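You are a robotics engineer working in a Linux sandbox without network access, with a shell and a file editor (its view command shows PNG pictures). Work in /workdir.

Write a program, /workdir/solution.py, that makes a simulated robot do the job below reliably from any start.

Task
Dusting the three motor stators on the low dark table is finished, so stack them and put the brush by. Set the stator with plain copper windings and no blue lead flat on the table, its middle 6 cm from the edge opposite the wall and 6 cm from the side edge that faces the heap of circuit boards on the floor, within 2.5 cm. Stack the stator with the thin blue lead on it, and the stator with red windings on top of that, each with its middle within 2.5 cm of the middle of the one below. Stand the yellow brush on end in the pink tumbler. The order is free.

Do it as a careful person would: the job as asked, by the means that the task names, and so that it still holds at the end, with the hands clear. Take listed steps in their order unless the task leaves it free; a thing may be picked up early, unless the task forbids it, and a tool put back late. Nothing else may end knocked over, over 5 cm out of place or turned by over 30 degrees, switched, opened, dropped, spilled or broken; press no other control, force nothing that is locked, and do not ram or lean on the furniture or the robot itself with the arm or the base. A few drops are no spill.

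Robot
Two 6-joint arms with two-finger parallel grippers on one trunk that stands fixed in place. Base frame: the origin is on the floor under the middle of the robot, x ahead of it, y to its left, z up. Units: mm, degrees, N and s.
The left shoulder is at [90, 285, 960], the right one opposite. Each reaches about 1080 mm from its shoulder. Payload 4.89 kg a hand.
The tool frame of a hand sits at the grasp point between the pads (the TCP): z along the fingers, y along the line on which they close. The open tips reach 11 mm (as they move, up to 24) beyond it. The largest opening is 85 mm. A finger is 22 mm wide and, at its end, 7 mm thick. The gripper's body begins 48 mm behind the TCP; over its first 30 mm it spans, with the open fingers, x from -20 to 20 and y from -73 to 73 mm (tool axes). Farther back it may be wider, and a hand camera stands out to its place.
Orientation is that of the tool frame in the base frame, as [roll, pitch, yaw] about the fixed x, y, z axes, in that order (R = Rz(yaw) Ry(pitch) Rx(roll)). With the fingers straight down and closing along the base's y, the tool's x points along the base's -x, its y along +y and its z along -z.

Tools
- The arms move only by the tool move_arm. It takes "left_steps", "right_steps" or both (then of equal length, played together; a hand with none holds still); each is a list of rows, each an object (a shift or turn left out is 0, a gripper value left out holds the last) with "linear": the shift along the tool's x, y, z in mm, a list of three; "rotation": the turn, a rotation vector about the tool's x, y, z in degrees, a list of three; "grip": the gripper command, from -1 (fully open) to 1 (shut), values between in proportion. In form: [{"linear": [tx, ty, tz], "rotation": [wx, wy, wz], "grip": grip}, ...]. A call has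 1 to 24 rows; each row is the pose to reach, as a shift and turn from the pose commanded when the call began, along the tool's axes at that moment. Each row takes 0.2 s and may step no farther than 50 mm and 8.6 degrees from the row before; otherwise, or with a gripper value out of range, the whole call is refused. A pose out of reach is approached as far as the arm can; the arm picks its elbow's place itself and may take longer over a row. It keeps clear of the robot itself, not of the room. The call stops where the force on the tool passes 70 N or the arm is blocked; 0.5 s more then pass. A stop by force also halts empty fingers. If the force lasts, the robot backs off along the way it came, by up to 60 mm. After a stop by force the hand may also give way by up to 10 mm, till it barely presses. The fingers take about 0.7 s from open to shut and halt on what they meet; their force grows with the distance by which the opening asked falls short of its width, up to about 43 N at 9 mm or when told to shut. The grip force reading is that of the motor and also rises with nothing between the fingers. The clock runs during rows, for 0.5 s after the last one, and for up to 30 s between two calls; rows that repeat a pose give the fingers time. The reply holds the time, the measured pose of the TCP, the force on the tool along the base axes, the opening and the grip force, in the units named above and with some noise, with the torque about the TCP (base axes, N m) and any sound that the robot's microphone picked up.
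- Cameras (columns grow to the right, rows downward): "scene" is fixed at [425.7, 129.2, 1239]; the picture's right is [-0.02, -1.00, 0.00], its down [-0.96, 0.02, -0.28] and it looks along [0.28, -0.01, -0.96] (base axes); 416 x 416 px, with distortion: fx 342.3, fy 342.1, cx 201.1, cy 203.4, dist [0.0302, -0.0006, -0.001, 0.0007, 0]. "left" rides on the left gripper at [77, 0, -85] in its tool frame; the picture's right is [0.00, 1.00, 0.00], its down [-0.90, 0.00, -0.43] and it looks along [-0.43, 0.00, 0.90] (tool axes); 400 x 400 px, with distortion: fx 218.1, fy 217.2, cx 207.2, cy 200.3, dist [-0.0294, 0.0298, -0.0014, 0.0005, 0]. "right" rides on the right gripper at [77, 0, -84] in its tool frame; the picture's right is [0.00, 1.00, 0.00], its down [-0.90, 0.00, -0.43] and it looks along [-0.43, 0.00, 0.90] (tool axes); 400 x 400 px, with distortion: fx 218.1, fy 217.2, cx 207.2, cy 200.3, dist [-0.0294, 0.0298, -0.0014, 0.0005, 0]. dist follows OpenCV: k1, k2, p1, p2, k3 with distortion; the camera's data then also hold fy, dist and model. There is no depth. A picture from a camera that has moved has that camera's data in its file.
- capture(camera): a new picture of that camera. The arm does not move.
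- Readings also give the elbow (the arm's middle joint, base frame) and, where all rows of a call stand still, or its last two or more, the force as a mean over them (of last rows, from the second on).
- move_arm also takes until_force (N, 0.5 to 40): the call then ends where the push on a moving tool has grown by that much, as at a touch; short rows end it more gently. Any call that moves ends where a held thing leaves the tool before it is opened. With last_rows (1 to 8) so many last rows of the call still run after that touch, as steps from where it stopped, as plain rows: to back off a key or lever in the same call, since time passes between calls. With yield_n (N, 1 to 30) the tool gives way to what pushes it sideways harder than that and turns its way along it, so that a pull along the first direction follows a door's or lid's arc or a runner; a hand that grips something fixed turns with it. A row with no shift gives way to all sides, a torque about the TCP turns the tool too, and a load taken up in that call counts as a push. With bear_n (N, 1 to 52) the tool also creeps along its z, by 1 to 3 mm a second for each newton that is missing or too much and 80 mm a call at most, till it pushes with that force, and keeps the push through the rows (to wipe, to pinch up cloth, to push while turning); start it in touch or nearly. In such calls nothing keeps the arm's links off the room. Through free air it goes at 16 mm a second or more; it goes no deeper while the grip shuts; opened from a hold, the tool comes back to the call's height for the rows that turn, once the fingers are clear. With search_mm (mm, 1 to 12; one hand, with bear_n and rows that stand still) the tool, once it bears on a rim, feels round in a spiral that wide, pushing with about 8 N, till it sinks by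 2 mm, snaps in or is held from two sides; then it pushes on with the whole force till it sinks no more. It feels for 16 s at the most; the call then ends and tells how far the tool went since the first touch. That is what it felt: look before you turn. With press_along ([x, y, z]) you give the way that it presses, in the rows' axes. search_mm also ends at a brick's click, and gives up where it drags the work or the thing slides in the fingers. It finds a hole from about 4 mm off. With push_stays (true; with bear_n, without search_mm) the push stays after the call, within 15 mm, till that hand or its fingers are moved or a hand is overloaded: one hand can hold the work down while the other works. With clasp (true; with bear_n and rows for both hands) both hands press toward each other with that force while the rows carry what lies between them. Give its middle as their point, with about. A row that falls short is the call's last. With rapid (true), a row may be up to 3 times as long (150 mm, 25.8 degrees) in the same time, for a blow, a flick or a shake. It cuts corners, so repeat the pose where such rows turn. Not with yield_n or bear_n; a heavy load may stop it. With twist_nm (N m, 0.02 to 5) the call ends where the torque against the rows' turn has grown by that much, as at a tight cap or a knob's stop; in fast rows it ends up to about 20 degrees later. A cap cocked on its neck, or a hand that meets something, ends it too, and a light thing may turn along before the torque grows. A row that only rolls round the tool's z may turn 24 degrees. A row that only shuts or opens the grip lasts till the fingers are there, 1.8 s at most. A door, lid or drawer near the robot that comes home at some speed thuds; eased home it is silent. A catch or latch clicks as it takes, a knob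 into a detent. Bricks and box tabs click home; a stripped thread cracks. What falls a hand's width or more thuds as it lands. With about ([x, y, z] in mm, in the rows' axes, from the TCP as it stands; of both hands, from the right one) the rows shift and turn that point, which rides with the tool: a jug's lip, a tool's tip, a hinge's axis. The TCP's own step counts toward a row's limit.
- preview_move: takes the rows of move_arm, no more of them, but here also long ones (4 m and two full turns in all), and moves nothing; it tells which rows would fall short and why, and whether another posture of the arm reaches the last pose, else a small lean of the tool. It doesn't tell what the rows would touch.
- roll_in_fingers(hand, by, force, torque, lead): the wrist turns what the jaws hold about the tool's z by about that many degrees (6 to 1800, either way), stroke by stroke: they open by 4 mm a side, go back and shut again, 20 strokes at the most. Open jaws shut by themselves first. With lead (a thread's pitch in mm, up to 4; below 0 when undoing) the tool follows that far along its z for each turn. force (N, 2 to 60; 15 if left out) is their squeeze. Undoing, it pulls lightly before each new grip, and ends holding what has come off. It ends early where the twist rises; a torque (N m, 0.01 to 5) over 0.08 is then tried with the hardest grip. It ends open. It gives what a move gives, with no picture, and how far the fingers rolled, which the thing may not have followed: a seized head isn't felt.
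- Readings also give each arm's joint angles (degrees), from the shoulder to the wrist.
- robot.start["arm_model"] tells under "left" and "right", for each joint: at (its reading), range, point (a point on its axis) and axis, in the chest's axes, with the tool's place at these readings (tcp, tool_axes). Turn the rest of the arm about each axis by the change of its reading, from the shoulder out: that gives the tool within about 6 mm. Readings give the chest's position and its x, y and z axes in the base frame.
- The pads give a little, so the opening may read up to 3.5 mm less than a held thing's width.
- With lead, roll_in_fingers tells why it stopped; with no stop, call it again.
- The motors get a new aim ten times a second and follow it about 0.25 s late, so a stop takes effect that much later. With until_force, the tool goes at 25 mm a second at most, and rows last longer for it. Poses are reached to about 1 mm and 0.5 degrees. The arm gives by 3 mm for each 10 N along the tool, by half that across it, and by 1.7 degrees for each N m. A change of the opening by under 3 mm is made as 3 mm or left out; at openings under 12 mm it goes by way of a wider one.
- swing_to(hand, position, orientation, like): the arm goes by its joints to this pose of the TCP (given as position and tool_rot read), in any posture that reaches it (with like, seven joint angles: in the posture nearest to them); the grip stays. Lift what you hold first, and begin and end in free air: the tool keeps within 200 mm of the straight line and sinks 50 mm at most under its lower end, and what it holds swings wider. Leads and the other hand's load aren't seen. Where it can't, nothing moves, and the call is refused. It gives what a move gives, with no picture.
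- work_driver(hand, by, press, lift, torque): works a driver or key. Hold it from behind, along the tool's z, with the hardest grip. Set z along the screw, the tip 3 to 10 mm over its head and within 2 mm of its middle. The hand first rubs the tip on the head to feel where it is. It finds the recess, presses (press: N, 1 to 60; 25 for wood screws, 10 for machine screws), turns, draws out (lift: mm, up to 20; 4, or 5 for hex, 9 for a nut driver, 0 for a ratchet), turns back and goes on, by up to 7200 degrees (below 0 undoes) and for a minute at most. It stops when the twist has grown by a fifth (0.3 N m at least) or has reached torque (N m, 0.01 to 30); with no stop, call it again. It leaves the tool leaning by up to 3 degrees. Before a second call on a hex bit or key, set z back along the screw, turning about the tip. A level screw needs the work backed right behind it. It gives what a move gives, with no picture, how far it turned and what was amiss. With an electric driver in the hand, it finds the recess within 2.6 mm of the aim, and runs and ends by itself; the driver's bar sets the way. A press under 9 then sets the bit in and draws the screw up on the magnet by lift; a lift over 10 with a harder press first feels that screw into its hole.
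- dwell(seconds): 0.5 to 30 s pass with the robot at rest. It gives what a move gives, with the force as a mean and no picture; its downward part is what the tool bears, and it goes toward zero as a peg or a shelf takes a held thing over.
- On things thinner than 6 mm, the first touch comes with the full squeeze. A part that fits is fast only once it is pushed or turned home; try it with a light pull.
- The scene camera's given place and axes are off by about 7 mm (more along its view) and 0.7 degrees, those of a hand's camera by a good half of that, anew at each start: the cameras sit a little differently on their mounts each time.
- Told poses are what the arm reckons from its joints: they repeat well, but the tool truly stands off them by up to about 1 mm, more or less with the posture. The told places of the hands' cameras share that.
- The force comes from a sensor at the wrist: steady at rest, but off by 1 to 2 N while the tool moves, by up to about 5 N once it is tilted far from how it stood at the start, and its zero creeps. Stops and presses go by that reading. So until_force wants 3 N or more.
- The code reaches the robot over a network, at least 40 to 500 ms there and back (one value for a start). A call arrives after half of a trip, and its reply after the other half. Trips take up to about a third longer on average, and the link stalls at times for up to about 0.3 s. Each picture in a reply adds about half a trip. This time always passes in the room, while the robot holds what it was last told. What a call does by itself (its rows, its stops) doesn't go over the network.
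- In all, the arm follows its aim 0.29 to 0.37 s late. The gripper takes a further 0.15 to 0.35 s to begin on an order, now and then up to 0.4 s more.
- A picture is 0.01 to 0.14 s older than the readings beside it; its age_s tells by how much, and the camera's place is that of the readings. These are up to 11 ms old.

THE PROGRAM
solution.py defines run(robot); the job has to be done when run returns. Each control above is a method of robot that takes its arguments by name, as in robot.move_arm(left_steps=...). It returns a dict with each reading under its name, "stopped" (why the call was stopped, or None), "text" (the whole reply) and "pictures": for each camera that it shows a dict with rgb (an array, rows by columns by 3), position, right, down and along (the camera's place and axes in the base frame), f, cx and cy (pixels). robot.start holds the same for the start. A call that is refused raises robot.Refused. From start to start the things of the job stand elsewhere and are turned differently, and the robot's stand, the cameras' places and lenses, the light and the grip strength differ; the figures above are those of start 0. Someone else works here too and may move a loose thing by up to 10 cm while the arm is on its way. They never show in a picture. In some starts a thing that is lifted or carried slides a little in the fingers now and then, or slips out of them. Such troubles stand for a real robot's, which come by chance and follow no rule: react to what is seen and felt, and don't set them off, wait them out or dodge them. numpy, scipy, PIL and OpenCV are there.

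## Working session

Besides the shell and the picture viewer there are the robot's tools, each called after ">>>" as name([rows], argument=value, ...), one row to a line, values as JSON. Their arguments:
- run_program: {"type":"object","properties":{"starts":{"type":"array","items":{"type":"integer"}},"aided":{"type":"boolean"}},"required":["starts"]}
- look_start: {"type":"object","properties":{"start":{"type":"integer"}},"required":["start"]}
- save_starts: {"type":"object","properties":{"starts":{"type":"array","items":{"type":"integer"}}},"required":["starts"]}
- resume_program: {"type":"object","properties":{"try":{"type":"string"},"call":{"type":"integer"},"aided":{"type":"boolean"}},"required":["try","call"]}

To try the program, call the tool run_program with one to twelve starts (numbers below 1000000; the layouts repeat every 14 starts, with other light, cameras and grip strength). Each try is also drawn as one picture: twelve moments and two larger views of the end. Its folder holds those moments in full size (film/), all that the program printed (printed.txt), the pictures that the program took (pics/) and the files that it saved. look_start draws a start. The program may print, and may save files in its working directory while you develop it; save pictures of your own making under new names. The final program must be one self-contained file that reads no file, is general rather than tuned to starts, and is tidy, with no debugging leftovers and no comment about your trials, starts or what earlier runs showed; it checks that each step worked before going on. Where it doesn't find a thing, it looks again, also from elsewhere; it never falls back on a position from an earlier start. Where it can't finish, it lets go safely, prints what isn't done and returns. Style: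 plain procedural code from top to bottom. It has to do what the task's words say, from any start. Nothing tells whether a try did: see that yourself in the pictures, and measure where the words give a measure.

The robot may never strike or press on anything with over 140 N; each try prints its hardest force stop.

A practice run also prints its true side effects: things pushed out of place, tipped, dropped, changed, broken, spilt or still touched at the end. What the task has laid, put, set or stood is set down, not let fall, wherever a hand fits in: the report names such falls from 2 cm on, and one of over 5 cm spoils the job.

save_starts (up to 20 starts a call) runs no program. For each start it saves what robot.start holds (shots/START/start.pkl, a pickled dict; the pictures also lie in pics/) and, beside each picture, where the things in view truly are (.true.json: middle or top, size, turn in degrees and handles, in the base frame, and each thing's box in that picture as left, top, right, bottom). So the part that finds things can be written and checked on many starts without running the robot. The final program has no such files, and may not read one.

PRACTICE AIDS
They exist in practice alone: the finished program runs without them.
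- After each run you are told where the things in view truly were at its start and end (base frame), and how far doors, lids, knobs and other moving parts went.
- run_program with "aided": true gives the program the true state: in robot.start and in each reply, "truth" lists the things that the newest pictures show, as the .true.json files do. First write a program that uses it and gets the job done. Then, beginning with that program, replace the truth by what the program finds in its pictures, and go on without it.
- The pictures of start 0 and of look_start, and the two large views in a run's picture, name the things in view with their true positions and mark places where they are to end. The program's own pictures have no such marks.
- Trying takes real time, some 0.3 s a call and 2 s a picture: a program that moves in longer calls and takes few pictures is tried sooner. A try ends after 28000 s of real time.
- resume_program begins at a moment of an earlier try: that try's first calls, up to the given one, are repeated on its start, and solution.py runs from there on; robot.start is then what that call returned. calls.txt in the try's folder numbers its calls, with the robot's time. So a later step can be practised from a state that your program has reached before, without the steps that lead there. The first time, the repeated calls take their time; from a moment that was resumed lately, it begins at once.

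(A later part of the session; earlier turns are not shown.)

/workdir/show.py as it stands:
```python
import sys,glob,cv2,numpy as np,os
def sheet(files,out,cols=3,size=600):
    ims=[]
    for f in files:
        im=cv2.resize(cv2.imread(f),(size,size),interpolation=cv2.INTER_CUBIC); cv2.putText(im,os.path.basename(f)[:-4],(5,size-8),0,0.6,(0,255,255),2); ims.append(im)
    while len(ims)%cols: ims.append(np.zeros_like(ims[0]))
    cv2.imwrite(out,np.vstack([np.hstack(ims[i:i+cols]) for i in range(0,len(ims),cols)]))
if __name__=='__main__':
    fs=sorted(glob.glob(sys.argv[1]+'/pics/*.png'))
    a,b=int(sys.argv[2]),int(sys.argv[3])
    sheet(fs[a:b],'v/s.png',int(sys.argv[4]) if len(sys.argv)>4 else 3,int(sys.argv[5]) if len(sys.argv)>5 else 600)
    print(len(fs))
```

View /workdir/v/s1.png

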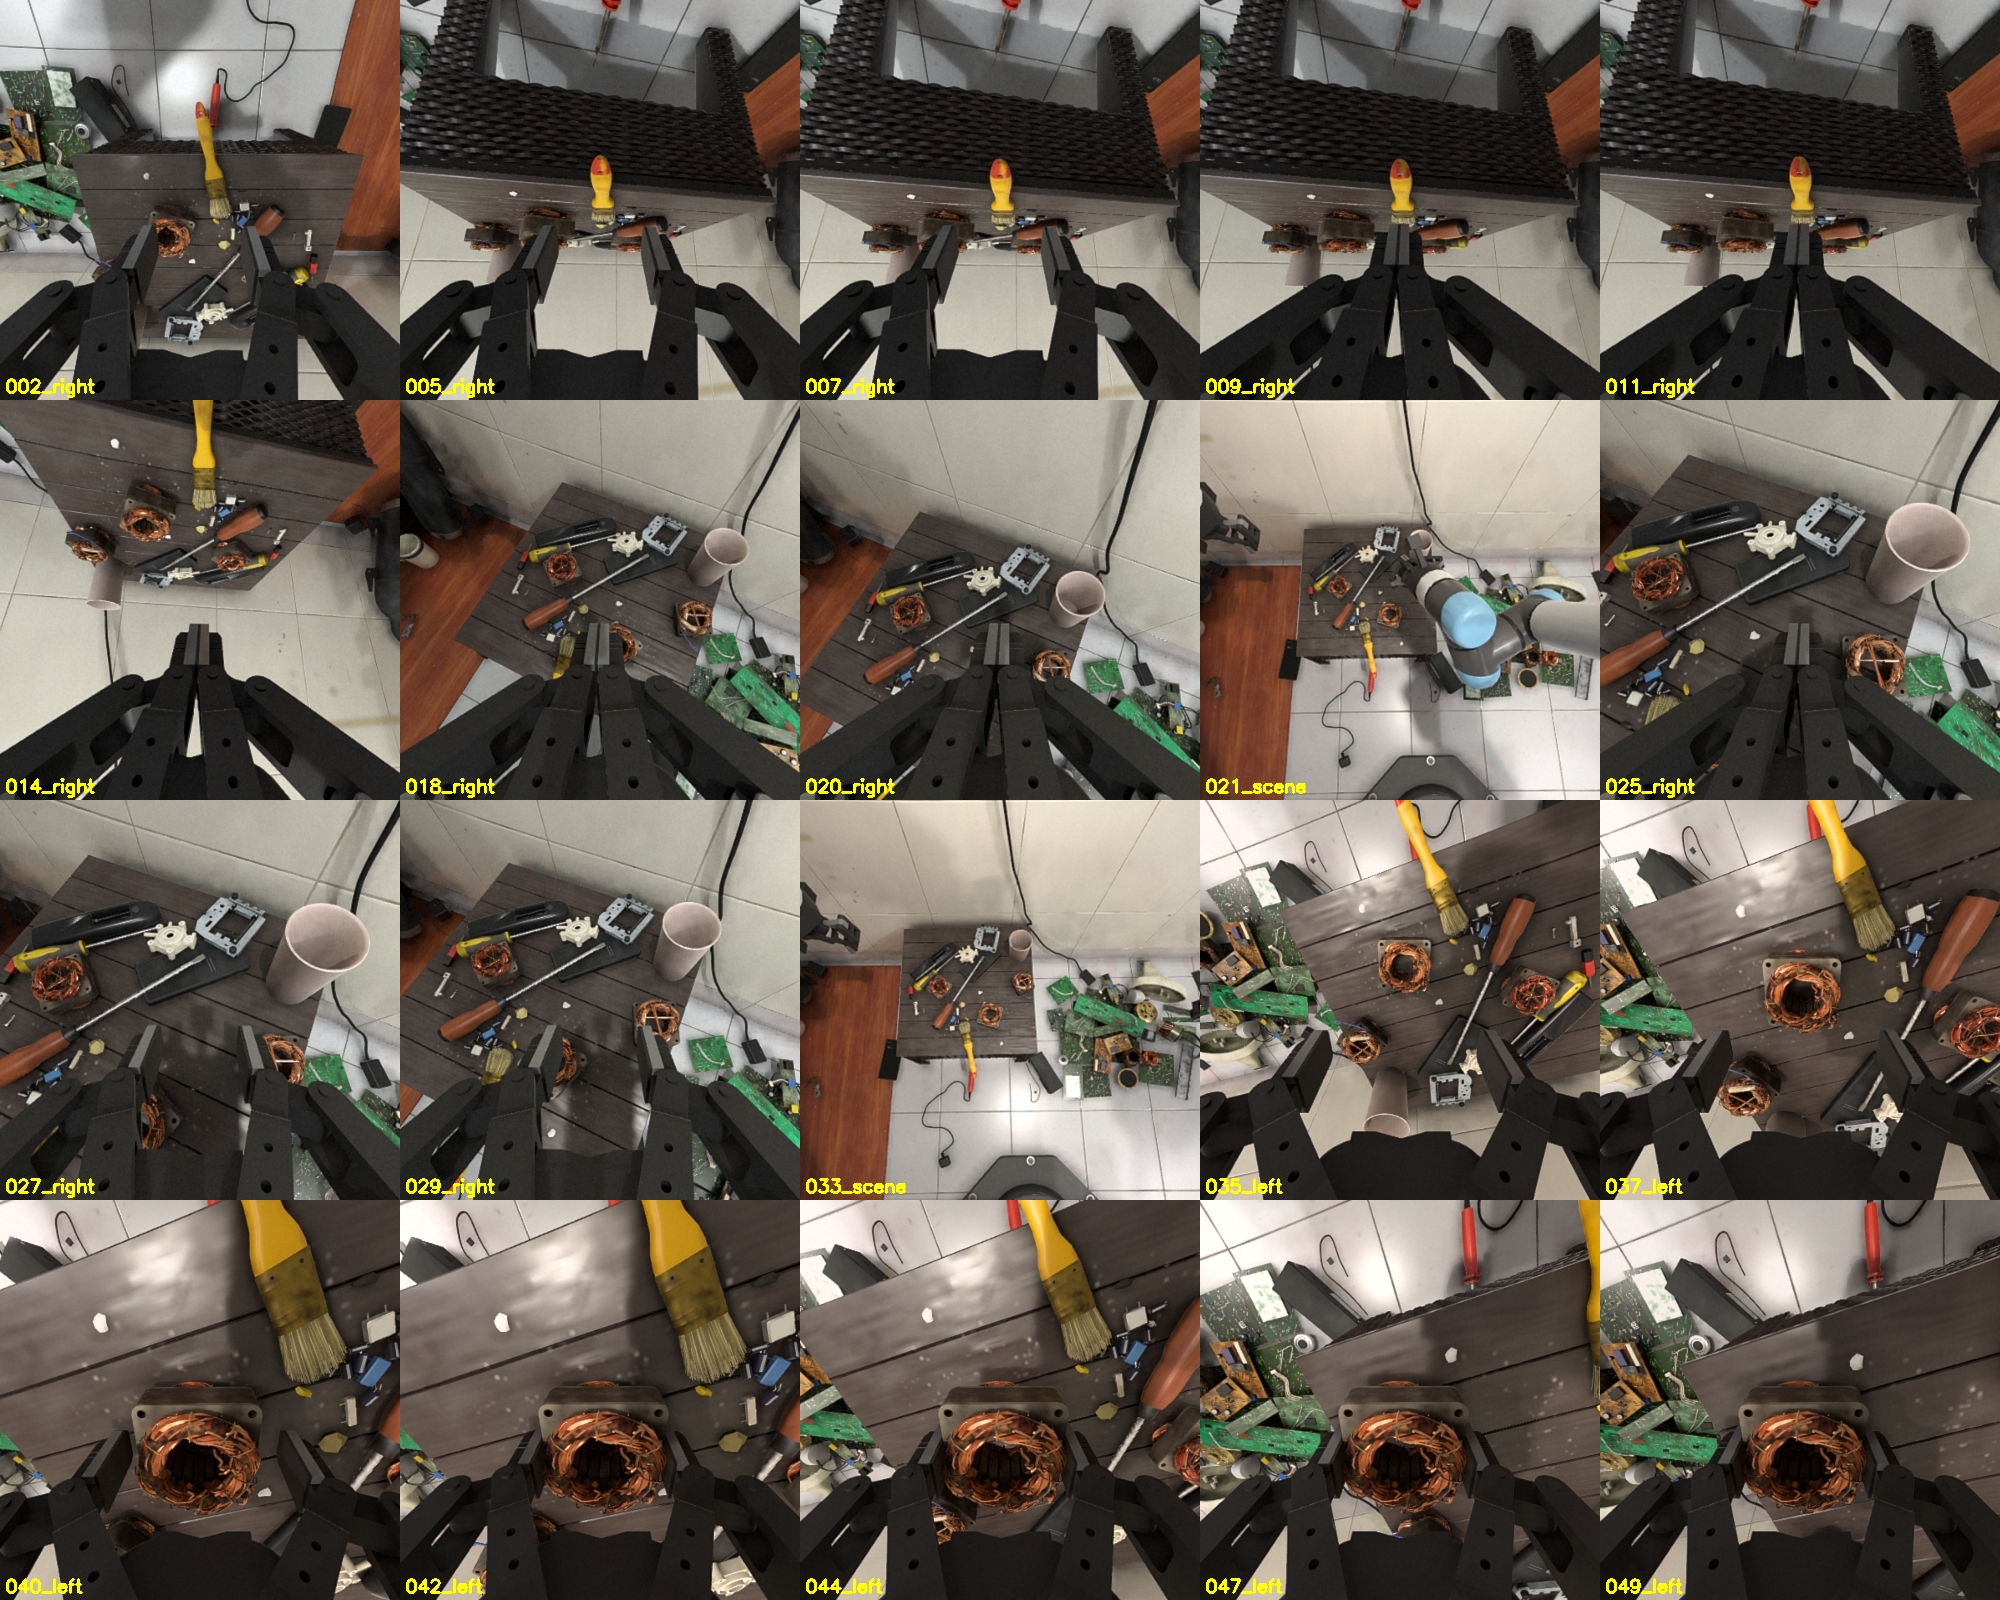

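View /workdir/v/s.png

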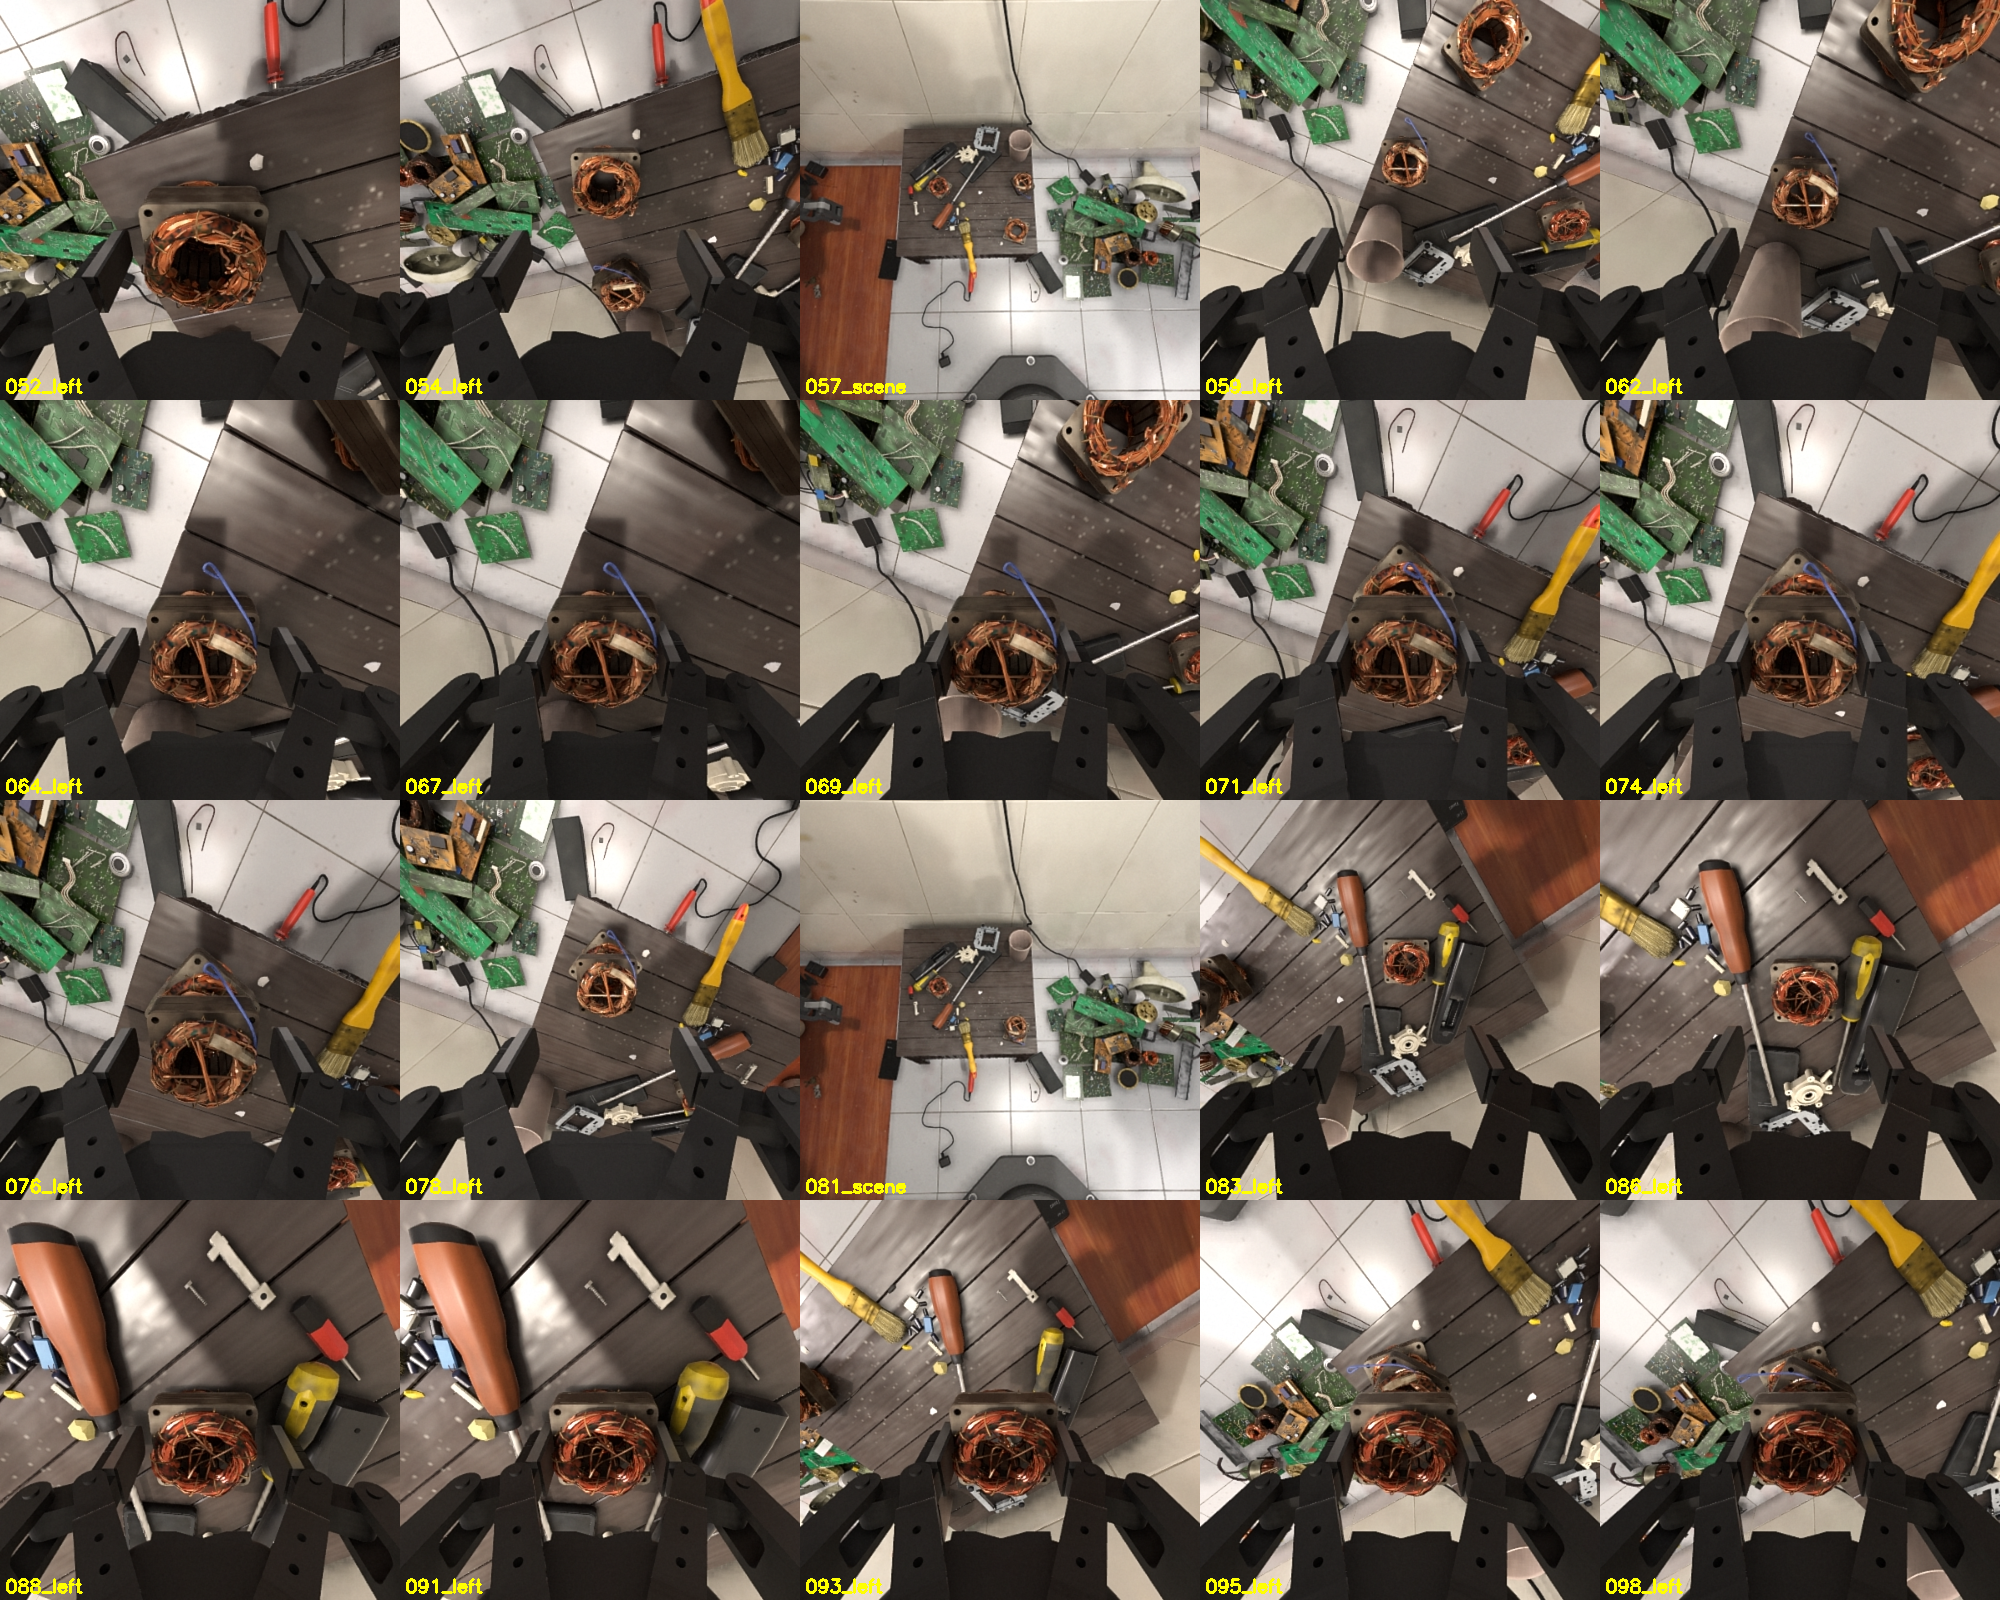

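```bash
cd /workdir; cat > solution.py <<'E'
import numpy as np, pickle
from scipy.spatial.transform import Rotation as Rot
exec(open('/workdir/aided.py').read().split('def run')[0]) if False else None
S={}
def pose(h):
    r=S['r']; return np.array(r[h+'_position'],float), Rot.from_euler('xyz',r[h+'_tool_rot'],degrees=True).as_matrix()
def rel(h,p,R):
    p0,R0=pose(h)
    return R0.T@(np.array(p,float)-p0), np.degrees(Rot.from_matrix(R0.T@R).as_rotvec())
def go(h,p,R,gap=None):
    d,w=rel(h,p,R)
    n=int(max(1,np.ceil(np.linalg.norm(d)/45),np.ceil(np.linalg.norm(w)/8)))
    rs=[dict(linear=list(d*k/n),rotation=list(w*k/n)) for k in range(1,n+1)]
    if gap is not None:
        for o in rs:o['grip']=1-2*gap/85
    S['r']=S['robot'].move_arm(**{h+'_steps':rs}); print(h,S['r'][h+'_position'],S['r'][h+'_tool_rot'],S['r'][h+'_joint angles'],S['r']['stopped'])
def ori(yaw=0,pitch=0,roll=0):
    return Rot.from_euler('z',yaw,degrees=True).as_matrix()@Rot.from_euler('y',-pitch,degrees=True).as_matrix()@np.diag([-1.,1,-1])@Rot.from_euler('z',roll,degrees=True).as_matrix()
def pv(h,ps):
    rs=[dict(zip(('linear','rotation'),map(list,rel(h,p,R)))) for p,R in ps]
    return S['robot'].preview_move(**{h+'_steps':rs})['text']
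def run(robot):
    S.update(robot=robot,r=robot.start)
    go('left',[560,450,650],ori()); go('right',[560,-400,650],ori())
    for h,sg in (('left',1),('right',-1)):
        for y in (73,123,173):
            for b in (20,25,30,35,40,45):
                ps=[([600,y,550],ori(12,0,sg*90)),([550,y,500],ori(12,b,180)),([447,y,380],ori(12,b,180)),([447,y,305],ori(12,b,180))]
                print(h,y,b,pv(h,ps)[:200])
    L=[]
    go('left',[600,150,560],ori(0,0))
    go('right',[600,-180,560],ori(0,0)@Rot.from_euler('x',-75,degrees=True).as_matrix())
    L.append((S['r'],robot.capture(camera='right')))
    for g in (85,62,18):
        go('left',[560,100,560],ori(80,0),gap=g); S['r']=robot.dwell(seconds=1)
        L.append((S['r'],robot.capture(camera='right')))
    pickle.dump(L,open('log.pkl','wb'))
E
sed -i '/^exec/d' solution.py
```

```text
(no output)
```

>>> run_program(starts=[0], aided=true)

```text
start 0: the program ran to its end; ended at 28 s after 50 calls; force stops 0; side effects: none; picture: runs/005_start0/film.png
truly, at the start (base frame, mm): copper stator middle [639.0, 125.0, 326.0], turned -107.0 degrees; low table middle [732.0, 190.0, 150.0], turned -90.0 degrees; stator with a blue lead middle [723.0, 21.0, 324.0], turned -156.0 degrees; red stator middle [725.0, 271.0, 319.0], turned -128.0 degrees; yellow brush middle [544.0, 183.0, 305.0], turned 12.0 degrees; pink tumbler middle [838.0, 34.0, 349.0], turned 87.0 degrees; small red screwdriver middle [724.0, 358.0, 306.0], turned 8.0 degrees; plastic lever middle [668.0, 338.0, 303.0], turned 7.0 degrees; yellow screwdriver middle [788.0, 278.0, 309.0], turned -45.0 degrees; brown screwdriver middle [716.0, 211.0, 313.0], turned -32.0 degrees; remote control middle [814.0, 290.0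, 311.0], turned -49.0 degrees; adapter cord middle [928.0, -16.0, 391.0]; small dark blue capacitor middle [648.0, 227.0, 305.0], turned -20.0 degrees; pale blue box capacitor middle [633.0, 231.0, 302.0], turned -38.0 degrees; white capacitor middle [608.0, 232.0, 303.0], turned -82.0 degrees; ceramic resistor middle [657.0, 218.0, 302.0], turned 2.0 degrees
truly, at the end (base frame, mm): copper stator middle [639.0, 125.0, 326.0], turned -107.0 degrees; low table middle [732.0, 190.0, 150.0], turned -90.0 degrees; stator with a blue lead middle [723.0, 21.0, 324.0], turned -156.0 degrees; red stator middle [725.0, 271.0, 319.0], turned -128.0 degrees; yellow brush middle [544.0, 183.0, 305.0], turned 12.0 degrees; pink tumbler middle [838.0, 34.0, 349.0], turned 87.0 degrees; white plastic scrap middle [562.0, 91.0, 301.0], turned -80.0 degrees; small dark blue capacitor middle [625.0, 223.0, 303.0], turned -15.0 degrees; white capacitor middle [608.0, 232.0, 303.0], turned -82.0 degrees; pale blue box capacitor middle [633.0, 231.0, 302.0], turned -38.0 degrees; ceramic resistor middle [657.0, 218.0, 302.0], turned 2.0 degrees; beige plastic scrap middle [678.0, 206.0, 304.0], turned -70.0 degrees; brown screwdriver middle [716.0, 211.0, 313.0], turned -32.0 degrees; dead phone middle [811.0, 150.0, 304.0], turned -44.0 degrees; plastic lever middle [668.0, 338.0, 303.0], turned 7.0 degrees; yellow screwdriver middle [788.0, 278.0, 309.0], turned -45.0 degrees
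end (1 is at the shoulder); short by 9.0 mm and 29.0 degrees; no clear posture reaches the last pose from here; it does with the tool tu
right 123 35 right hand would fall short: row 2, 3, 4 (row 2: joint 6 at its end (1 is at the shoulder); short by 8.0 mm and 28.0 degrees; no clear posture reaches the last pose from here; it does with the tool tu
right 123 40 right hand would fall short: row 2, 3, 4 (row 2: joint 6 at its end (1 is at the shoulder); short by 8.0 mm and 28.0 degrees; no clear posture reaches the last pose from here; it does with the tool tu
right 123 45 right hand would fall short: row 2, 3, 4 (row 2: joint 6 at its end (1 is at the shoulder); short by 8.0 mm and 26.0 degrees; no clear posture reaches the last pose from here; it does with the tool tu
right 173 20 right hand would fall short: row 2, 3, 4 (row 2: joint 6 at its end (1 is at the shoulder); short by 9.0 mm and 33.0 degrees; another posture of the arm reaches the last pose)
right 173 25 right hand would fall short: row 2, 3, 4 (row 2: joint 6 at its end (1 is at the shoulder); short by 9.0 mm and 32.0 degrees; another posture of the arm reaches the last pose)
right 173 30 right hand would fall short: row 2, 3, 4 (row 2: joint 6 at its end (1 is at the shoulder); short by 9.0 mm and 32.0 degrees; no clear posture reaches the last pose from here; it does with the tool tu
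right 173 35 right hand would fall short: row 2, 3, 4 (row 2: joint 6 at its end (1 is at the shoulder); short by 9.0 mm and 31.0 degrees; no clear posture reaches the last pose from here; it does with the tool tu
right 173 40 right hand would fall short: row 2, 3, 4 (row 2: joint 6 at its end (1 is at the shoulder); short by 8.0 mm and 30.0 degrees; no clear posture reaches the last pose from here; it does with the tool tu
right 173 45 right hand would fall short: row 2, 3, 4 (row 2: joint 6 at its end (1 is at the shoulder); short by 8.0 mm and 30.0 degrees; no clear posture reaches the last pose from here; it does with the tool tu
left [599.5, 149.9, 559.2] [179.8, -0.1, 180.0] [13.8, 59.7, 0.0, 102.1, 161.7, 90.1, 13.8] None
right [599.5, -180.8, 559.6] [105.1, 0.2, 179.9] [-13.8, 73.8, 0.0, 100.6, 133.3, 20.2, -43.2] None
left [560.3, 99.8, 560.1] [180.0, -0.1, -100.0] [19.5, 59.3, 0.0, 104.0, 163.3, 89.9, 99.6] None
left [560.3, 99.8, 560.3] [180.0, -0.1, -100.1] [19.5, 59.2, 0.0, 104.0, 163.3, 89.9, 99.4] None
left [559.5, 99.8, 560.0] [180.0, 0.3, -100.0] [19.7, 59.2, 0.0, 104.0, 163.1, 90.3, 99.7] None
```

```bash
cd /workdir; cut -c1-150 runs/005_start0/printed.txt | head -24; python3 show.py runs/005_start0 3 7 2 800
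```

```text
left [559.5, 449.8, 650.6] [-180.0, 0.2, -180.0] [-19.0, 42.6, 0.0, 123.6, 166.3, 89.9, -19.0] None
right [560.8, -399.2, 650.3] [180.0, -0.1, 180.0] [-13.1, 42.6, 0.0, 123.3, 165.8, 90.0, -13.1] None
left 73 20 every row is in reach
left 73 25 every row is in reach
left 73 30 every row is in reach
left 73 35 every row is in reach
left 73 40 every row is in reach
left 73 45 left hand would fall short: row 4 (row 4: the arm would meet the robot's body; short by 11.0 mm and 0.0 degrees; no clear posture reaches t
left 123 20 every row is in reach
left 123 25 every row is in reach
left 123 30 every row is in reach
left 123 35 every row is in reach
left 123 40 every row is in reach
left 123 45 every row is in reach
left 173 20 every row is in reach
left 173 25 every row is in reach
left 173 30 every row is in reach
left 173 35 every row is in reach
left 173 40 every row is in reach
left 173 45 left hand would fall short: row 4 (row 4: joint 2 at its end (1 is at the shoulder); short by 15.0 mm and 0.0 degrees; another posture of 
right 73 20 right hand would fall short: row 2, 3, 4 (row 2: joint 6 at its end (1 is at the shoulder); short by 8.0 mm and 27.0 degrees; another post
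right 73 25 right hand would fall short: row 2, 3, 4 (row 2: joint 6 at its end (1 is at the shoulder); short by 8.0 mm and 26.0 degrees; another post
right 73 30 right hand would fall short: row 2, 3, 4 (row 2: joint 6 at its end (1 is at the shoulder); short by 7.0 mm and 26.0 degrees; another post
right 73 35 right hand would fall short: row 2, 3, 4 (row 2: joint 6 at its end (1 is at the shoulder); short by 7.0 mm and 26.0 degrees; no clear pos
7
```

View /workdir/v/s.png

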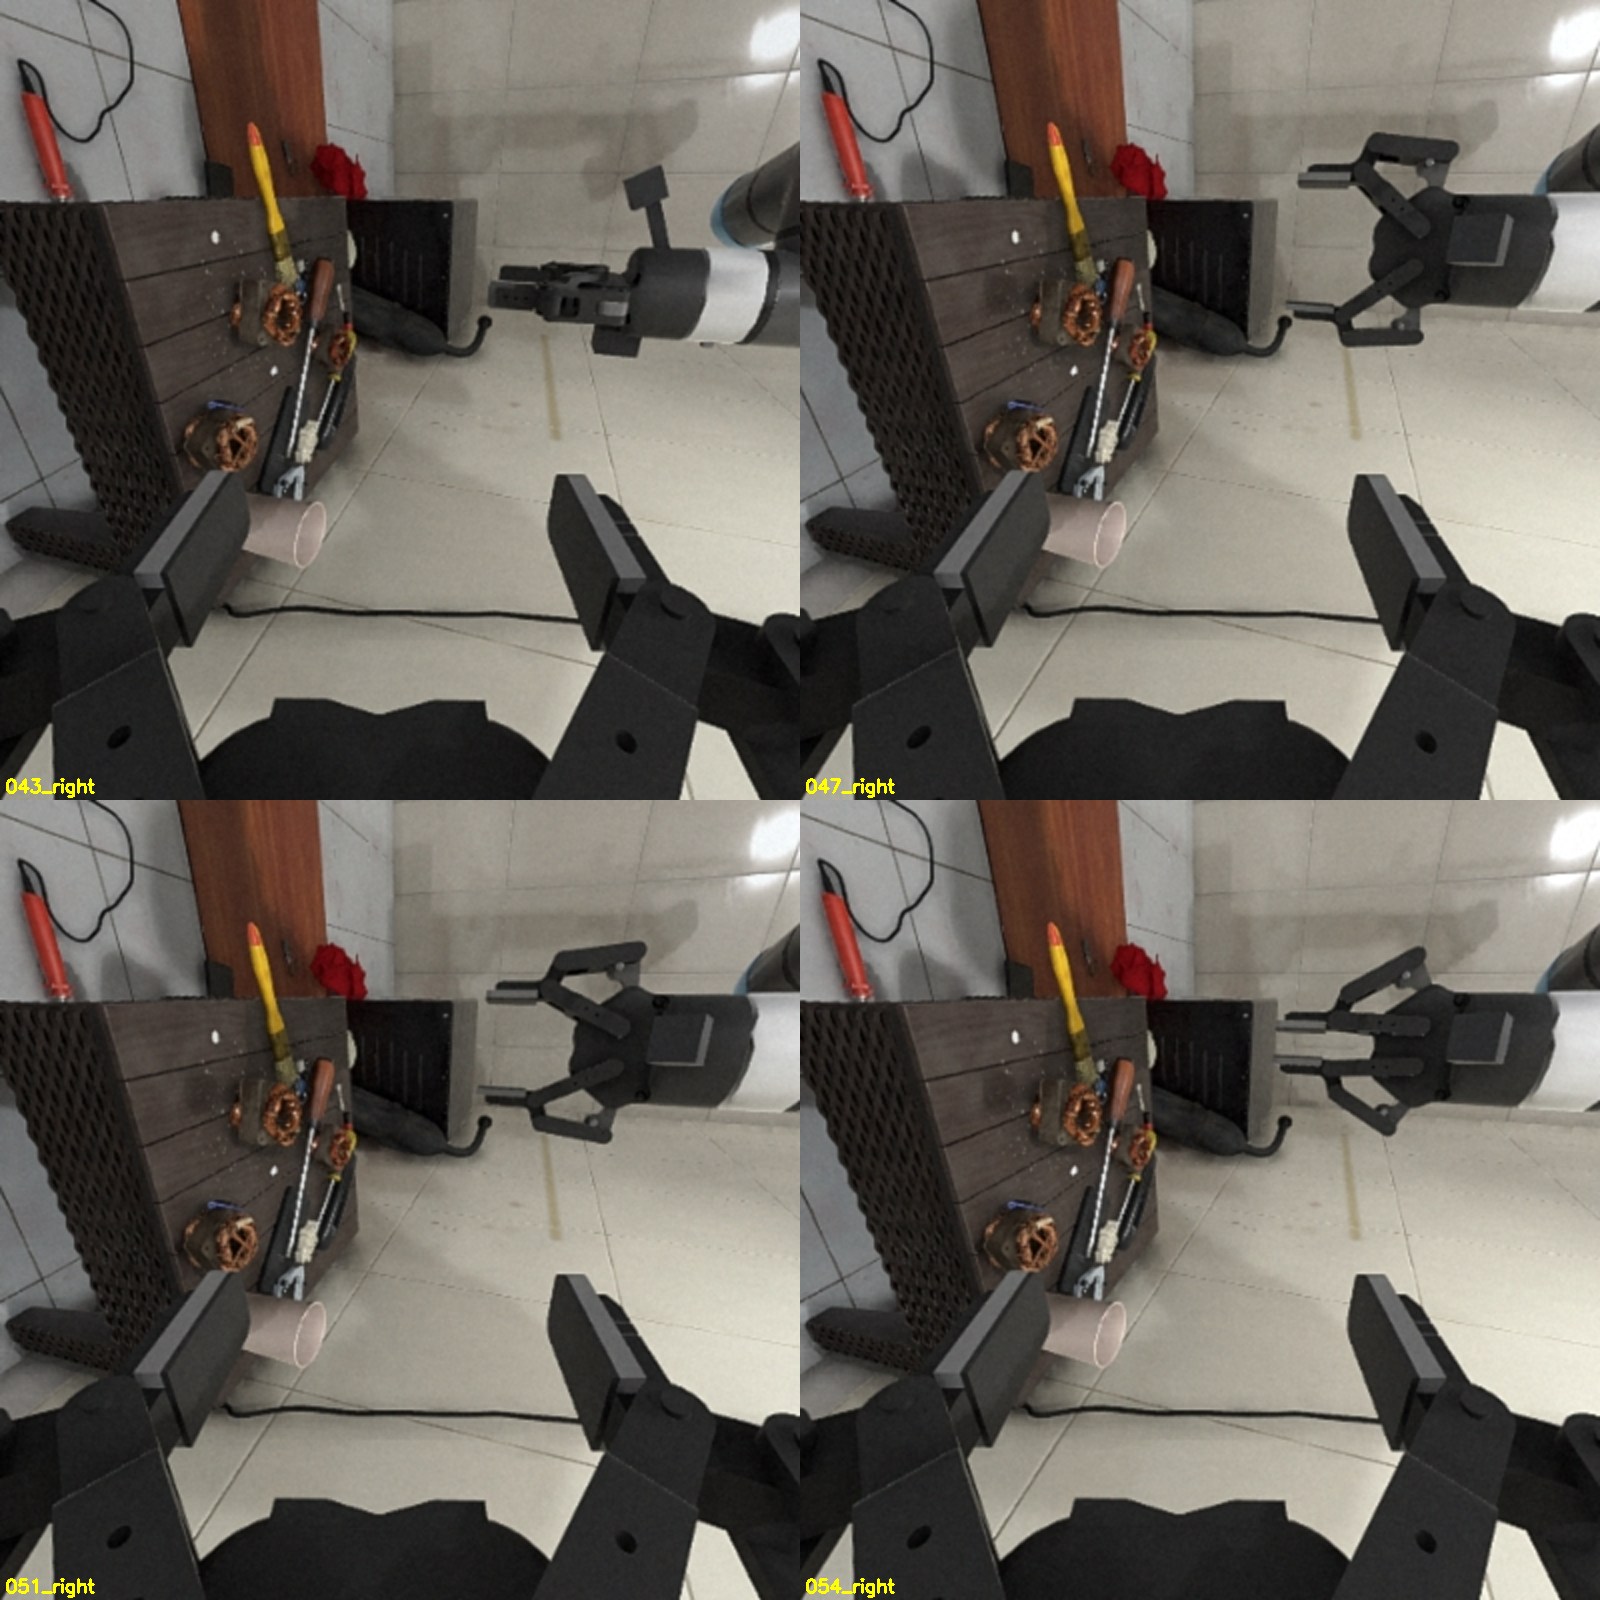

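```bash
cd /workdir; cat > aided.py <<'E'
import numpy as np, pickle
from scipy.spatial.transform import Rotation as Rot
S={}
LOG=[]
UP=np.array([0,0,1.])
SIDE={'left':1,'right':-1}
def rot(ax,deg): return Rot.from_euler(ax,deg,degrees=True).as_matrix()
def unit(v): return v/np.linalg.norm(v)
def heading(deg): return np.array([np.cos(np.radians(deg)),np.sin(np.radians(deg)),0])
def pose(h):
    r=S['r']; return np.array(r[h+'_position'],float), rot('xyz',r[h+'_tool_rot'])
def ori(yaw=0,lean=0,roll=0): return rot('z',yaw)@rot('y',-lean)@np.diag([-1.,1,-1])@rot('z',roll)
def posture(h,p,R):
    base=np.array([60,420*SIDE[h],960.]); z=R[:,2]
    w=p-242*z-base
    az=np.degrees(np.arctan2(w[1],w[0])+SIDE[h]*np.arcsin(134/np.hypot(*w[:2])))
    a=unit(np.cross(z,heading(az+90))); e=w-100*a
    out,dn=e@heading(az),-e[2]; s=np.hypot(out,dn)
    sh=90+np.degrees(np.arctan2(dn,out)-np.arccos(min(1,(425**2+s*s-392**2)/(850*s))))
    roll=np.degrees(np.arctan2(np.cross(a,-R[:,0])@z,-R[:,0]@a))
    return s,sh,roll
def slack(h,p,R):
    s,sh,roll=posture(h,p,R); return min(815-s,4*(112-sh),3*(172-abs(roll)))
def route(h,a,b,step=45,turn=8):
    (p0,R0),(p1,R1)=a,b
    ax=np.cross(R0[:,2],R1[:,2]); n=np.linalg.norm(ax)
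    swing=ax/max(n,1e-9)*np.arctan2(n,R0[:,2]@R1[:,2])
    M=(Rot.from_rotvec(swing).as_matrix()@R0).T@R1
    tw=np.degrees(np.arctan2(M[1,0],M[0,0]))
    tw+=360*round((posture(h,*b)[2]-posture(h,*a)[2]-tw)/360)
    n=int(max(1,np.ceil(np.linalg.norm(p1-p0)/step),np.ceil(np.hypot(tw,np.degrees(np.linalg.norm(swing)))/turn)))
    return [(p0+(p1-p0)*k/n,Rot.from_rotvec(swing*k/n).as_matrix()@R0@rot('z',tw*k/n)) for k in range(1,n+1)]
def as_rows(h,ps):
    p0,R0=pose(h); out=[]; last=np.zeros(3)
    for p,R in ps:
        w=np.degrees(Rot.from_matrix(R0.T@R).as_rotvec())
        if np.linalg.norm(w-last)>180: w=w-360*unit(w)
        last=w; out.append(dict(linear=(R0.T@(p-p0)).tolist(),rotation=w.tolist()))
    return out
def reachable(h,ways):
    ps=[];a=pose(h)
    for b in ways: ps+=route(h,a,b,1000,50); a=b
    t=S['robot'].preview_move(**{h+'_steps':as_rows(h,ps)})['text']
    if 'every row' not in t: print('   pv',t[:150])
    return 'every row is in reach' in t
def say(h,tag):
    r=S['r']; print(f"{r['t']:.1f} {tag} {h}",r[h+'_position'],r[h+'_tool_rot'],'F',r[h+'_contact_force'],'T',r[h+'_ft_torque'],'gap',r[h+'_finger_gap'],r[h+'_finger_force'],[l for l in r['text'].split('\n') if not l.startswith(('left_','right_','t:','chest','left joints','right joints'))])
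def go(h,p,R=None,step=45,turn=8,tag='',gap=None,**kw):
    if R is None: R=pose(h)[1]
    b=(np.array(p,float),R)
    while True:
        ps=route(h,pose(h),b,step,turn)+[b]
        rs=as_rows(h,ps[:20])
        if gap is not None:
            for o in rs:o['grip']=1-2*gap/85
        S['r']=S['robot'].move_arm(**{h+'_steps':rs},**kw)
        say(h,tag)
        if len(ps)<=21 or S['r']['stopped'] or 'out of reach' in S['r']['text']: return
def grip(h,gap):
    S['r']=S['robot'].move_arm(**{h+'_steps':[dict(grip=1-2*gap/85)]*2}); say(h,'grip')
def look(h,held=None):
    c=S['robot'].capture(camera=h); LOG.append((h,S['r'],c))
    for t in c['truth']:
        o=S['T'].get(t['name'])
        if t['name']==held:
            p,R=pose(h); print('   inhand',np.round(R.T@(t['centre']-p),1),t['yaw'],t['tilt'],t['foot_top_z'])
        elif o and 'capac' not in t['name'] and 'scrap' not in t['name'] and np.linalg.norm(np.subtract(o['centre'],t['centre']))>3: print('   MOVED',t['name'],o['centre'],o.get('yaw'),t['centre'],t.get('yaw'),t.get('tilt'))
        S['T'][t['name']]=t
def body(n):
    t=S['T'][n]; c=np.array(t['centre'])
    if 'blue' in n: c-=11*heading(t['yaw'])
    return c,t['yaw']
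def run(robot):
    S.update(robot=robot,r=robot.start,T={t['name']:t for t in robot.start['truth']})
    tb=np.array(S['T']['low table']['centre']); goal=tb[:2]-140
    park={'left':[560,500,650],'right':[560,-400,650]}
    try:
        for h in park: go(h,park[h],ori(),tag='park')
        B='yellow brush'
        c,yaw=body(B); cup=body('pink tumbler')[0]
        g=c-48*heading(yaw); cands=[]
        for h in SIDE:
            for beta in (30,35,40,45):
                R=ori(yaw,beta,180); az0=np.degrees(np.arctan2(cup[1]-420*SIDE[h],cup[0]-60))
                for az in (az0,az0-15*SIDE[h]):
                    R2=ori(az,90-beta-8)
                    sl=min(slack(h,g,R),slack(h,np.array([cup[0],cup[1],425]),R2),slack(h,np.array([cup[0],cup[1],550]),R2))
                    cands.append((min(sl,25)-0.3*abs(beta-38),h,beta,az))
        for sc,h,beta,az in sorted(cands,reverse=True):
            R=ori(yaw,beta,180); R2=ori(az,90-beta-8)
            if reachable(h,[(g+[0,0,100],R),(g-[0,0,8],R),(g+[100,0,150],R),(np.array([cup[0],cup[1],550]),R2),(np.array([cup[0],cup[1],425]),R2)]): break
        print('brush plan',sc,h,beta,az)
        for k in range(4):
            c,yaw=body(B); g=c-48*heading(yaw); R=ori(yaw,beta,180)
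            if k==0: go(h,g+[40,0,200],R,tag='over',gap=50); look(h)
            go(h,g+[0,0,70],R,tag='pre'); look(h)
            if np.linalg.norm(body(B)[0]-c)<3: break
        go(h,g-R[:,2]*7,R,step=20,tag='at'); look(h); grip(h,0); look(h,B)
        go(h,g+[0,0,70],step=20,tag='lift'); look(h,B)
        go(h,[tb[0]-120,tb[1]-50,400],tag='in'); look(h,B)
        go(h,[tb[0]-30,tb[1]-80,545],R2,tag='roll'); look(h,B)
        for k in range(4):
            c,_=body('pink tumbler')
            go(h,np.array([c[0],c[1],398+129+15])-R2[:,2]*7+14*heading(az),R2,tag='over cup'); look(h,B); look('scene')
            if np.linalg.norm(body('pink tumbler')[0]-c)<3: break
        p=pose(h)[0]-8*heading(az)
        go(h,p-[0,0,95],step=20,tag='in',until_force=4); look(h,B)
        go(h,p-[0,0,122],step=1.5,tag='in',until_force=3); look(h,B)
        grip(h,45); look(h,B)
        p=pose(h)[0]
        go(h,p-R2[:,2]*80,step=20,tag='back'); look(h); print(S['T'][B])
        go(h,park[h],ori(),tag='park',gap=85); look('scene')
        top=300; below=None
        for n,hg,H,w in (('copper stator',33,52,85),('stator with a blue lead',32,48,76),('red stator',32,38,72)):
            c,yaw=body(n)
            h='left' if c[1]>5 else 'right'
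            for k in range(4):
                c,yaw=body(n)
                if 'copper' in n: y=(yaw+45)%90-45
                else: y=(yaw+90)%180-90
                R=ori(y)
                if k==0: go(h,[c[0],c[1],520],R,tag='over '+n,gap=w); look(h)
                go(h,[c[0],c[1],410],R,tag='pre'); look(h)
                if np.linalg.norm(body(n)[0]-c)<3: break
            go(h,[c[0],c[1],300+hg],R,step=20,tag='at',until_force=8); look(h); grip(h,0); look(h,n)
            go(h,[c[0],c[1],top+hg+30],step=20,tag='lift'); look(h,n)
            t=goal if below is None else body(below)[0]
            go(h,[t[0],t[1],top+hg+18],step=30,tag='carry'); look(h,n)
            go(h,[t[0],t[1],top+hg-12],step=1.7,tag='down',until_force=5); look(h,n)
            grip(h,w); look(h,n)
            p=pose(h)[0]
            go(h,p+[0,0,110],step=20,tag='up'); look(h)
            go(h,park[h],ori(),tag='park'); look('scene')
            top=S['T'][n]['foot_top_z'][1]; below=n
            print(S['T'][n])
    finally:
        pickle.dump(LOG,open('log.pkl','wb'))
E
cp aided.py solution.py
```

```text
(no output)
```

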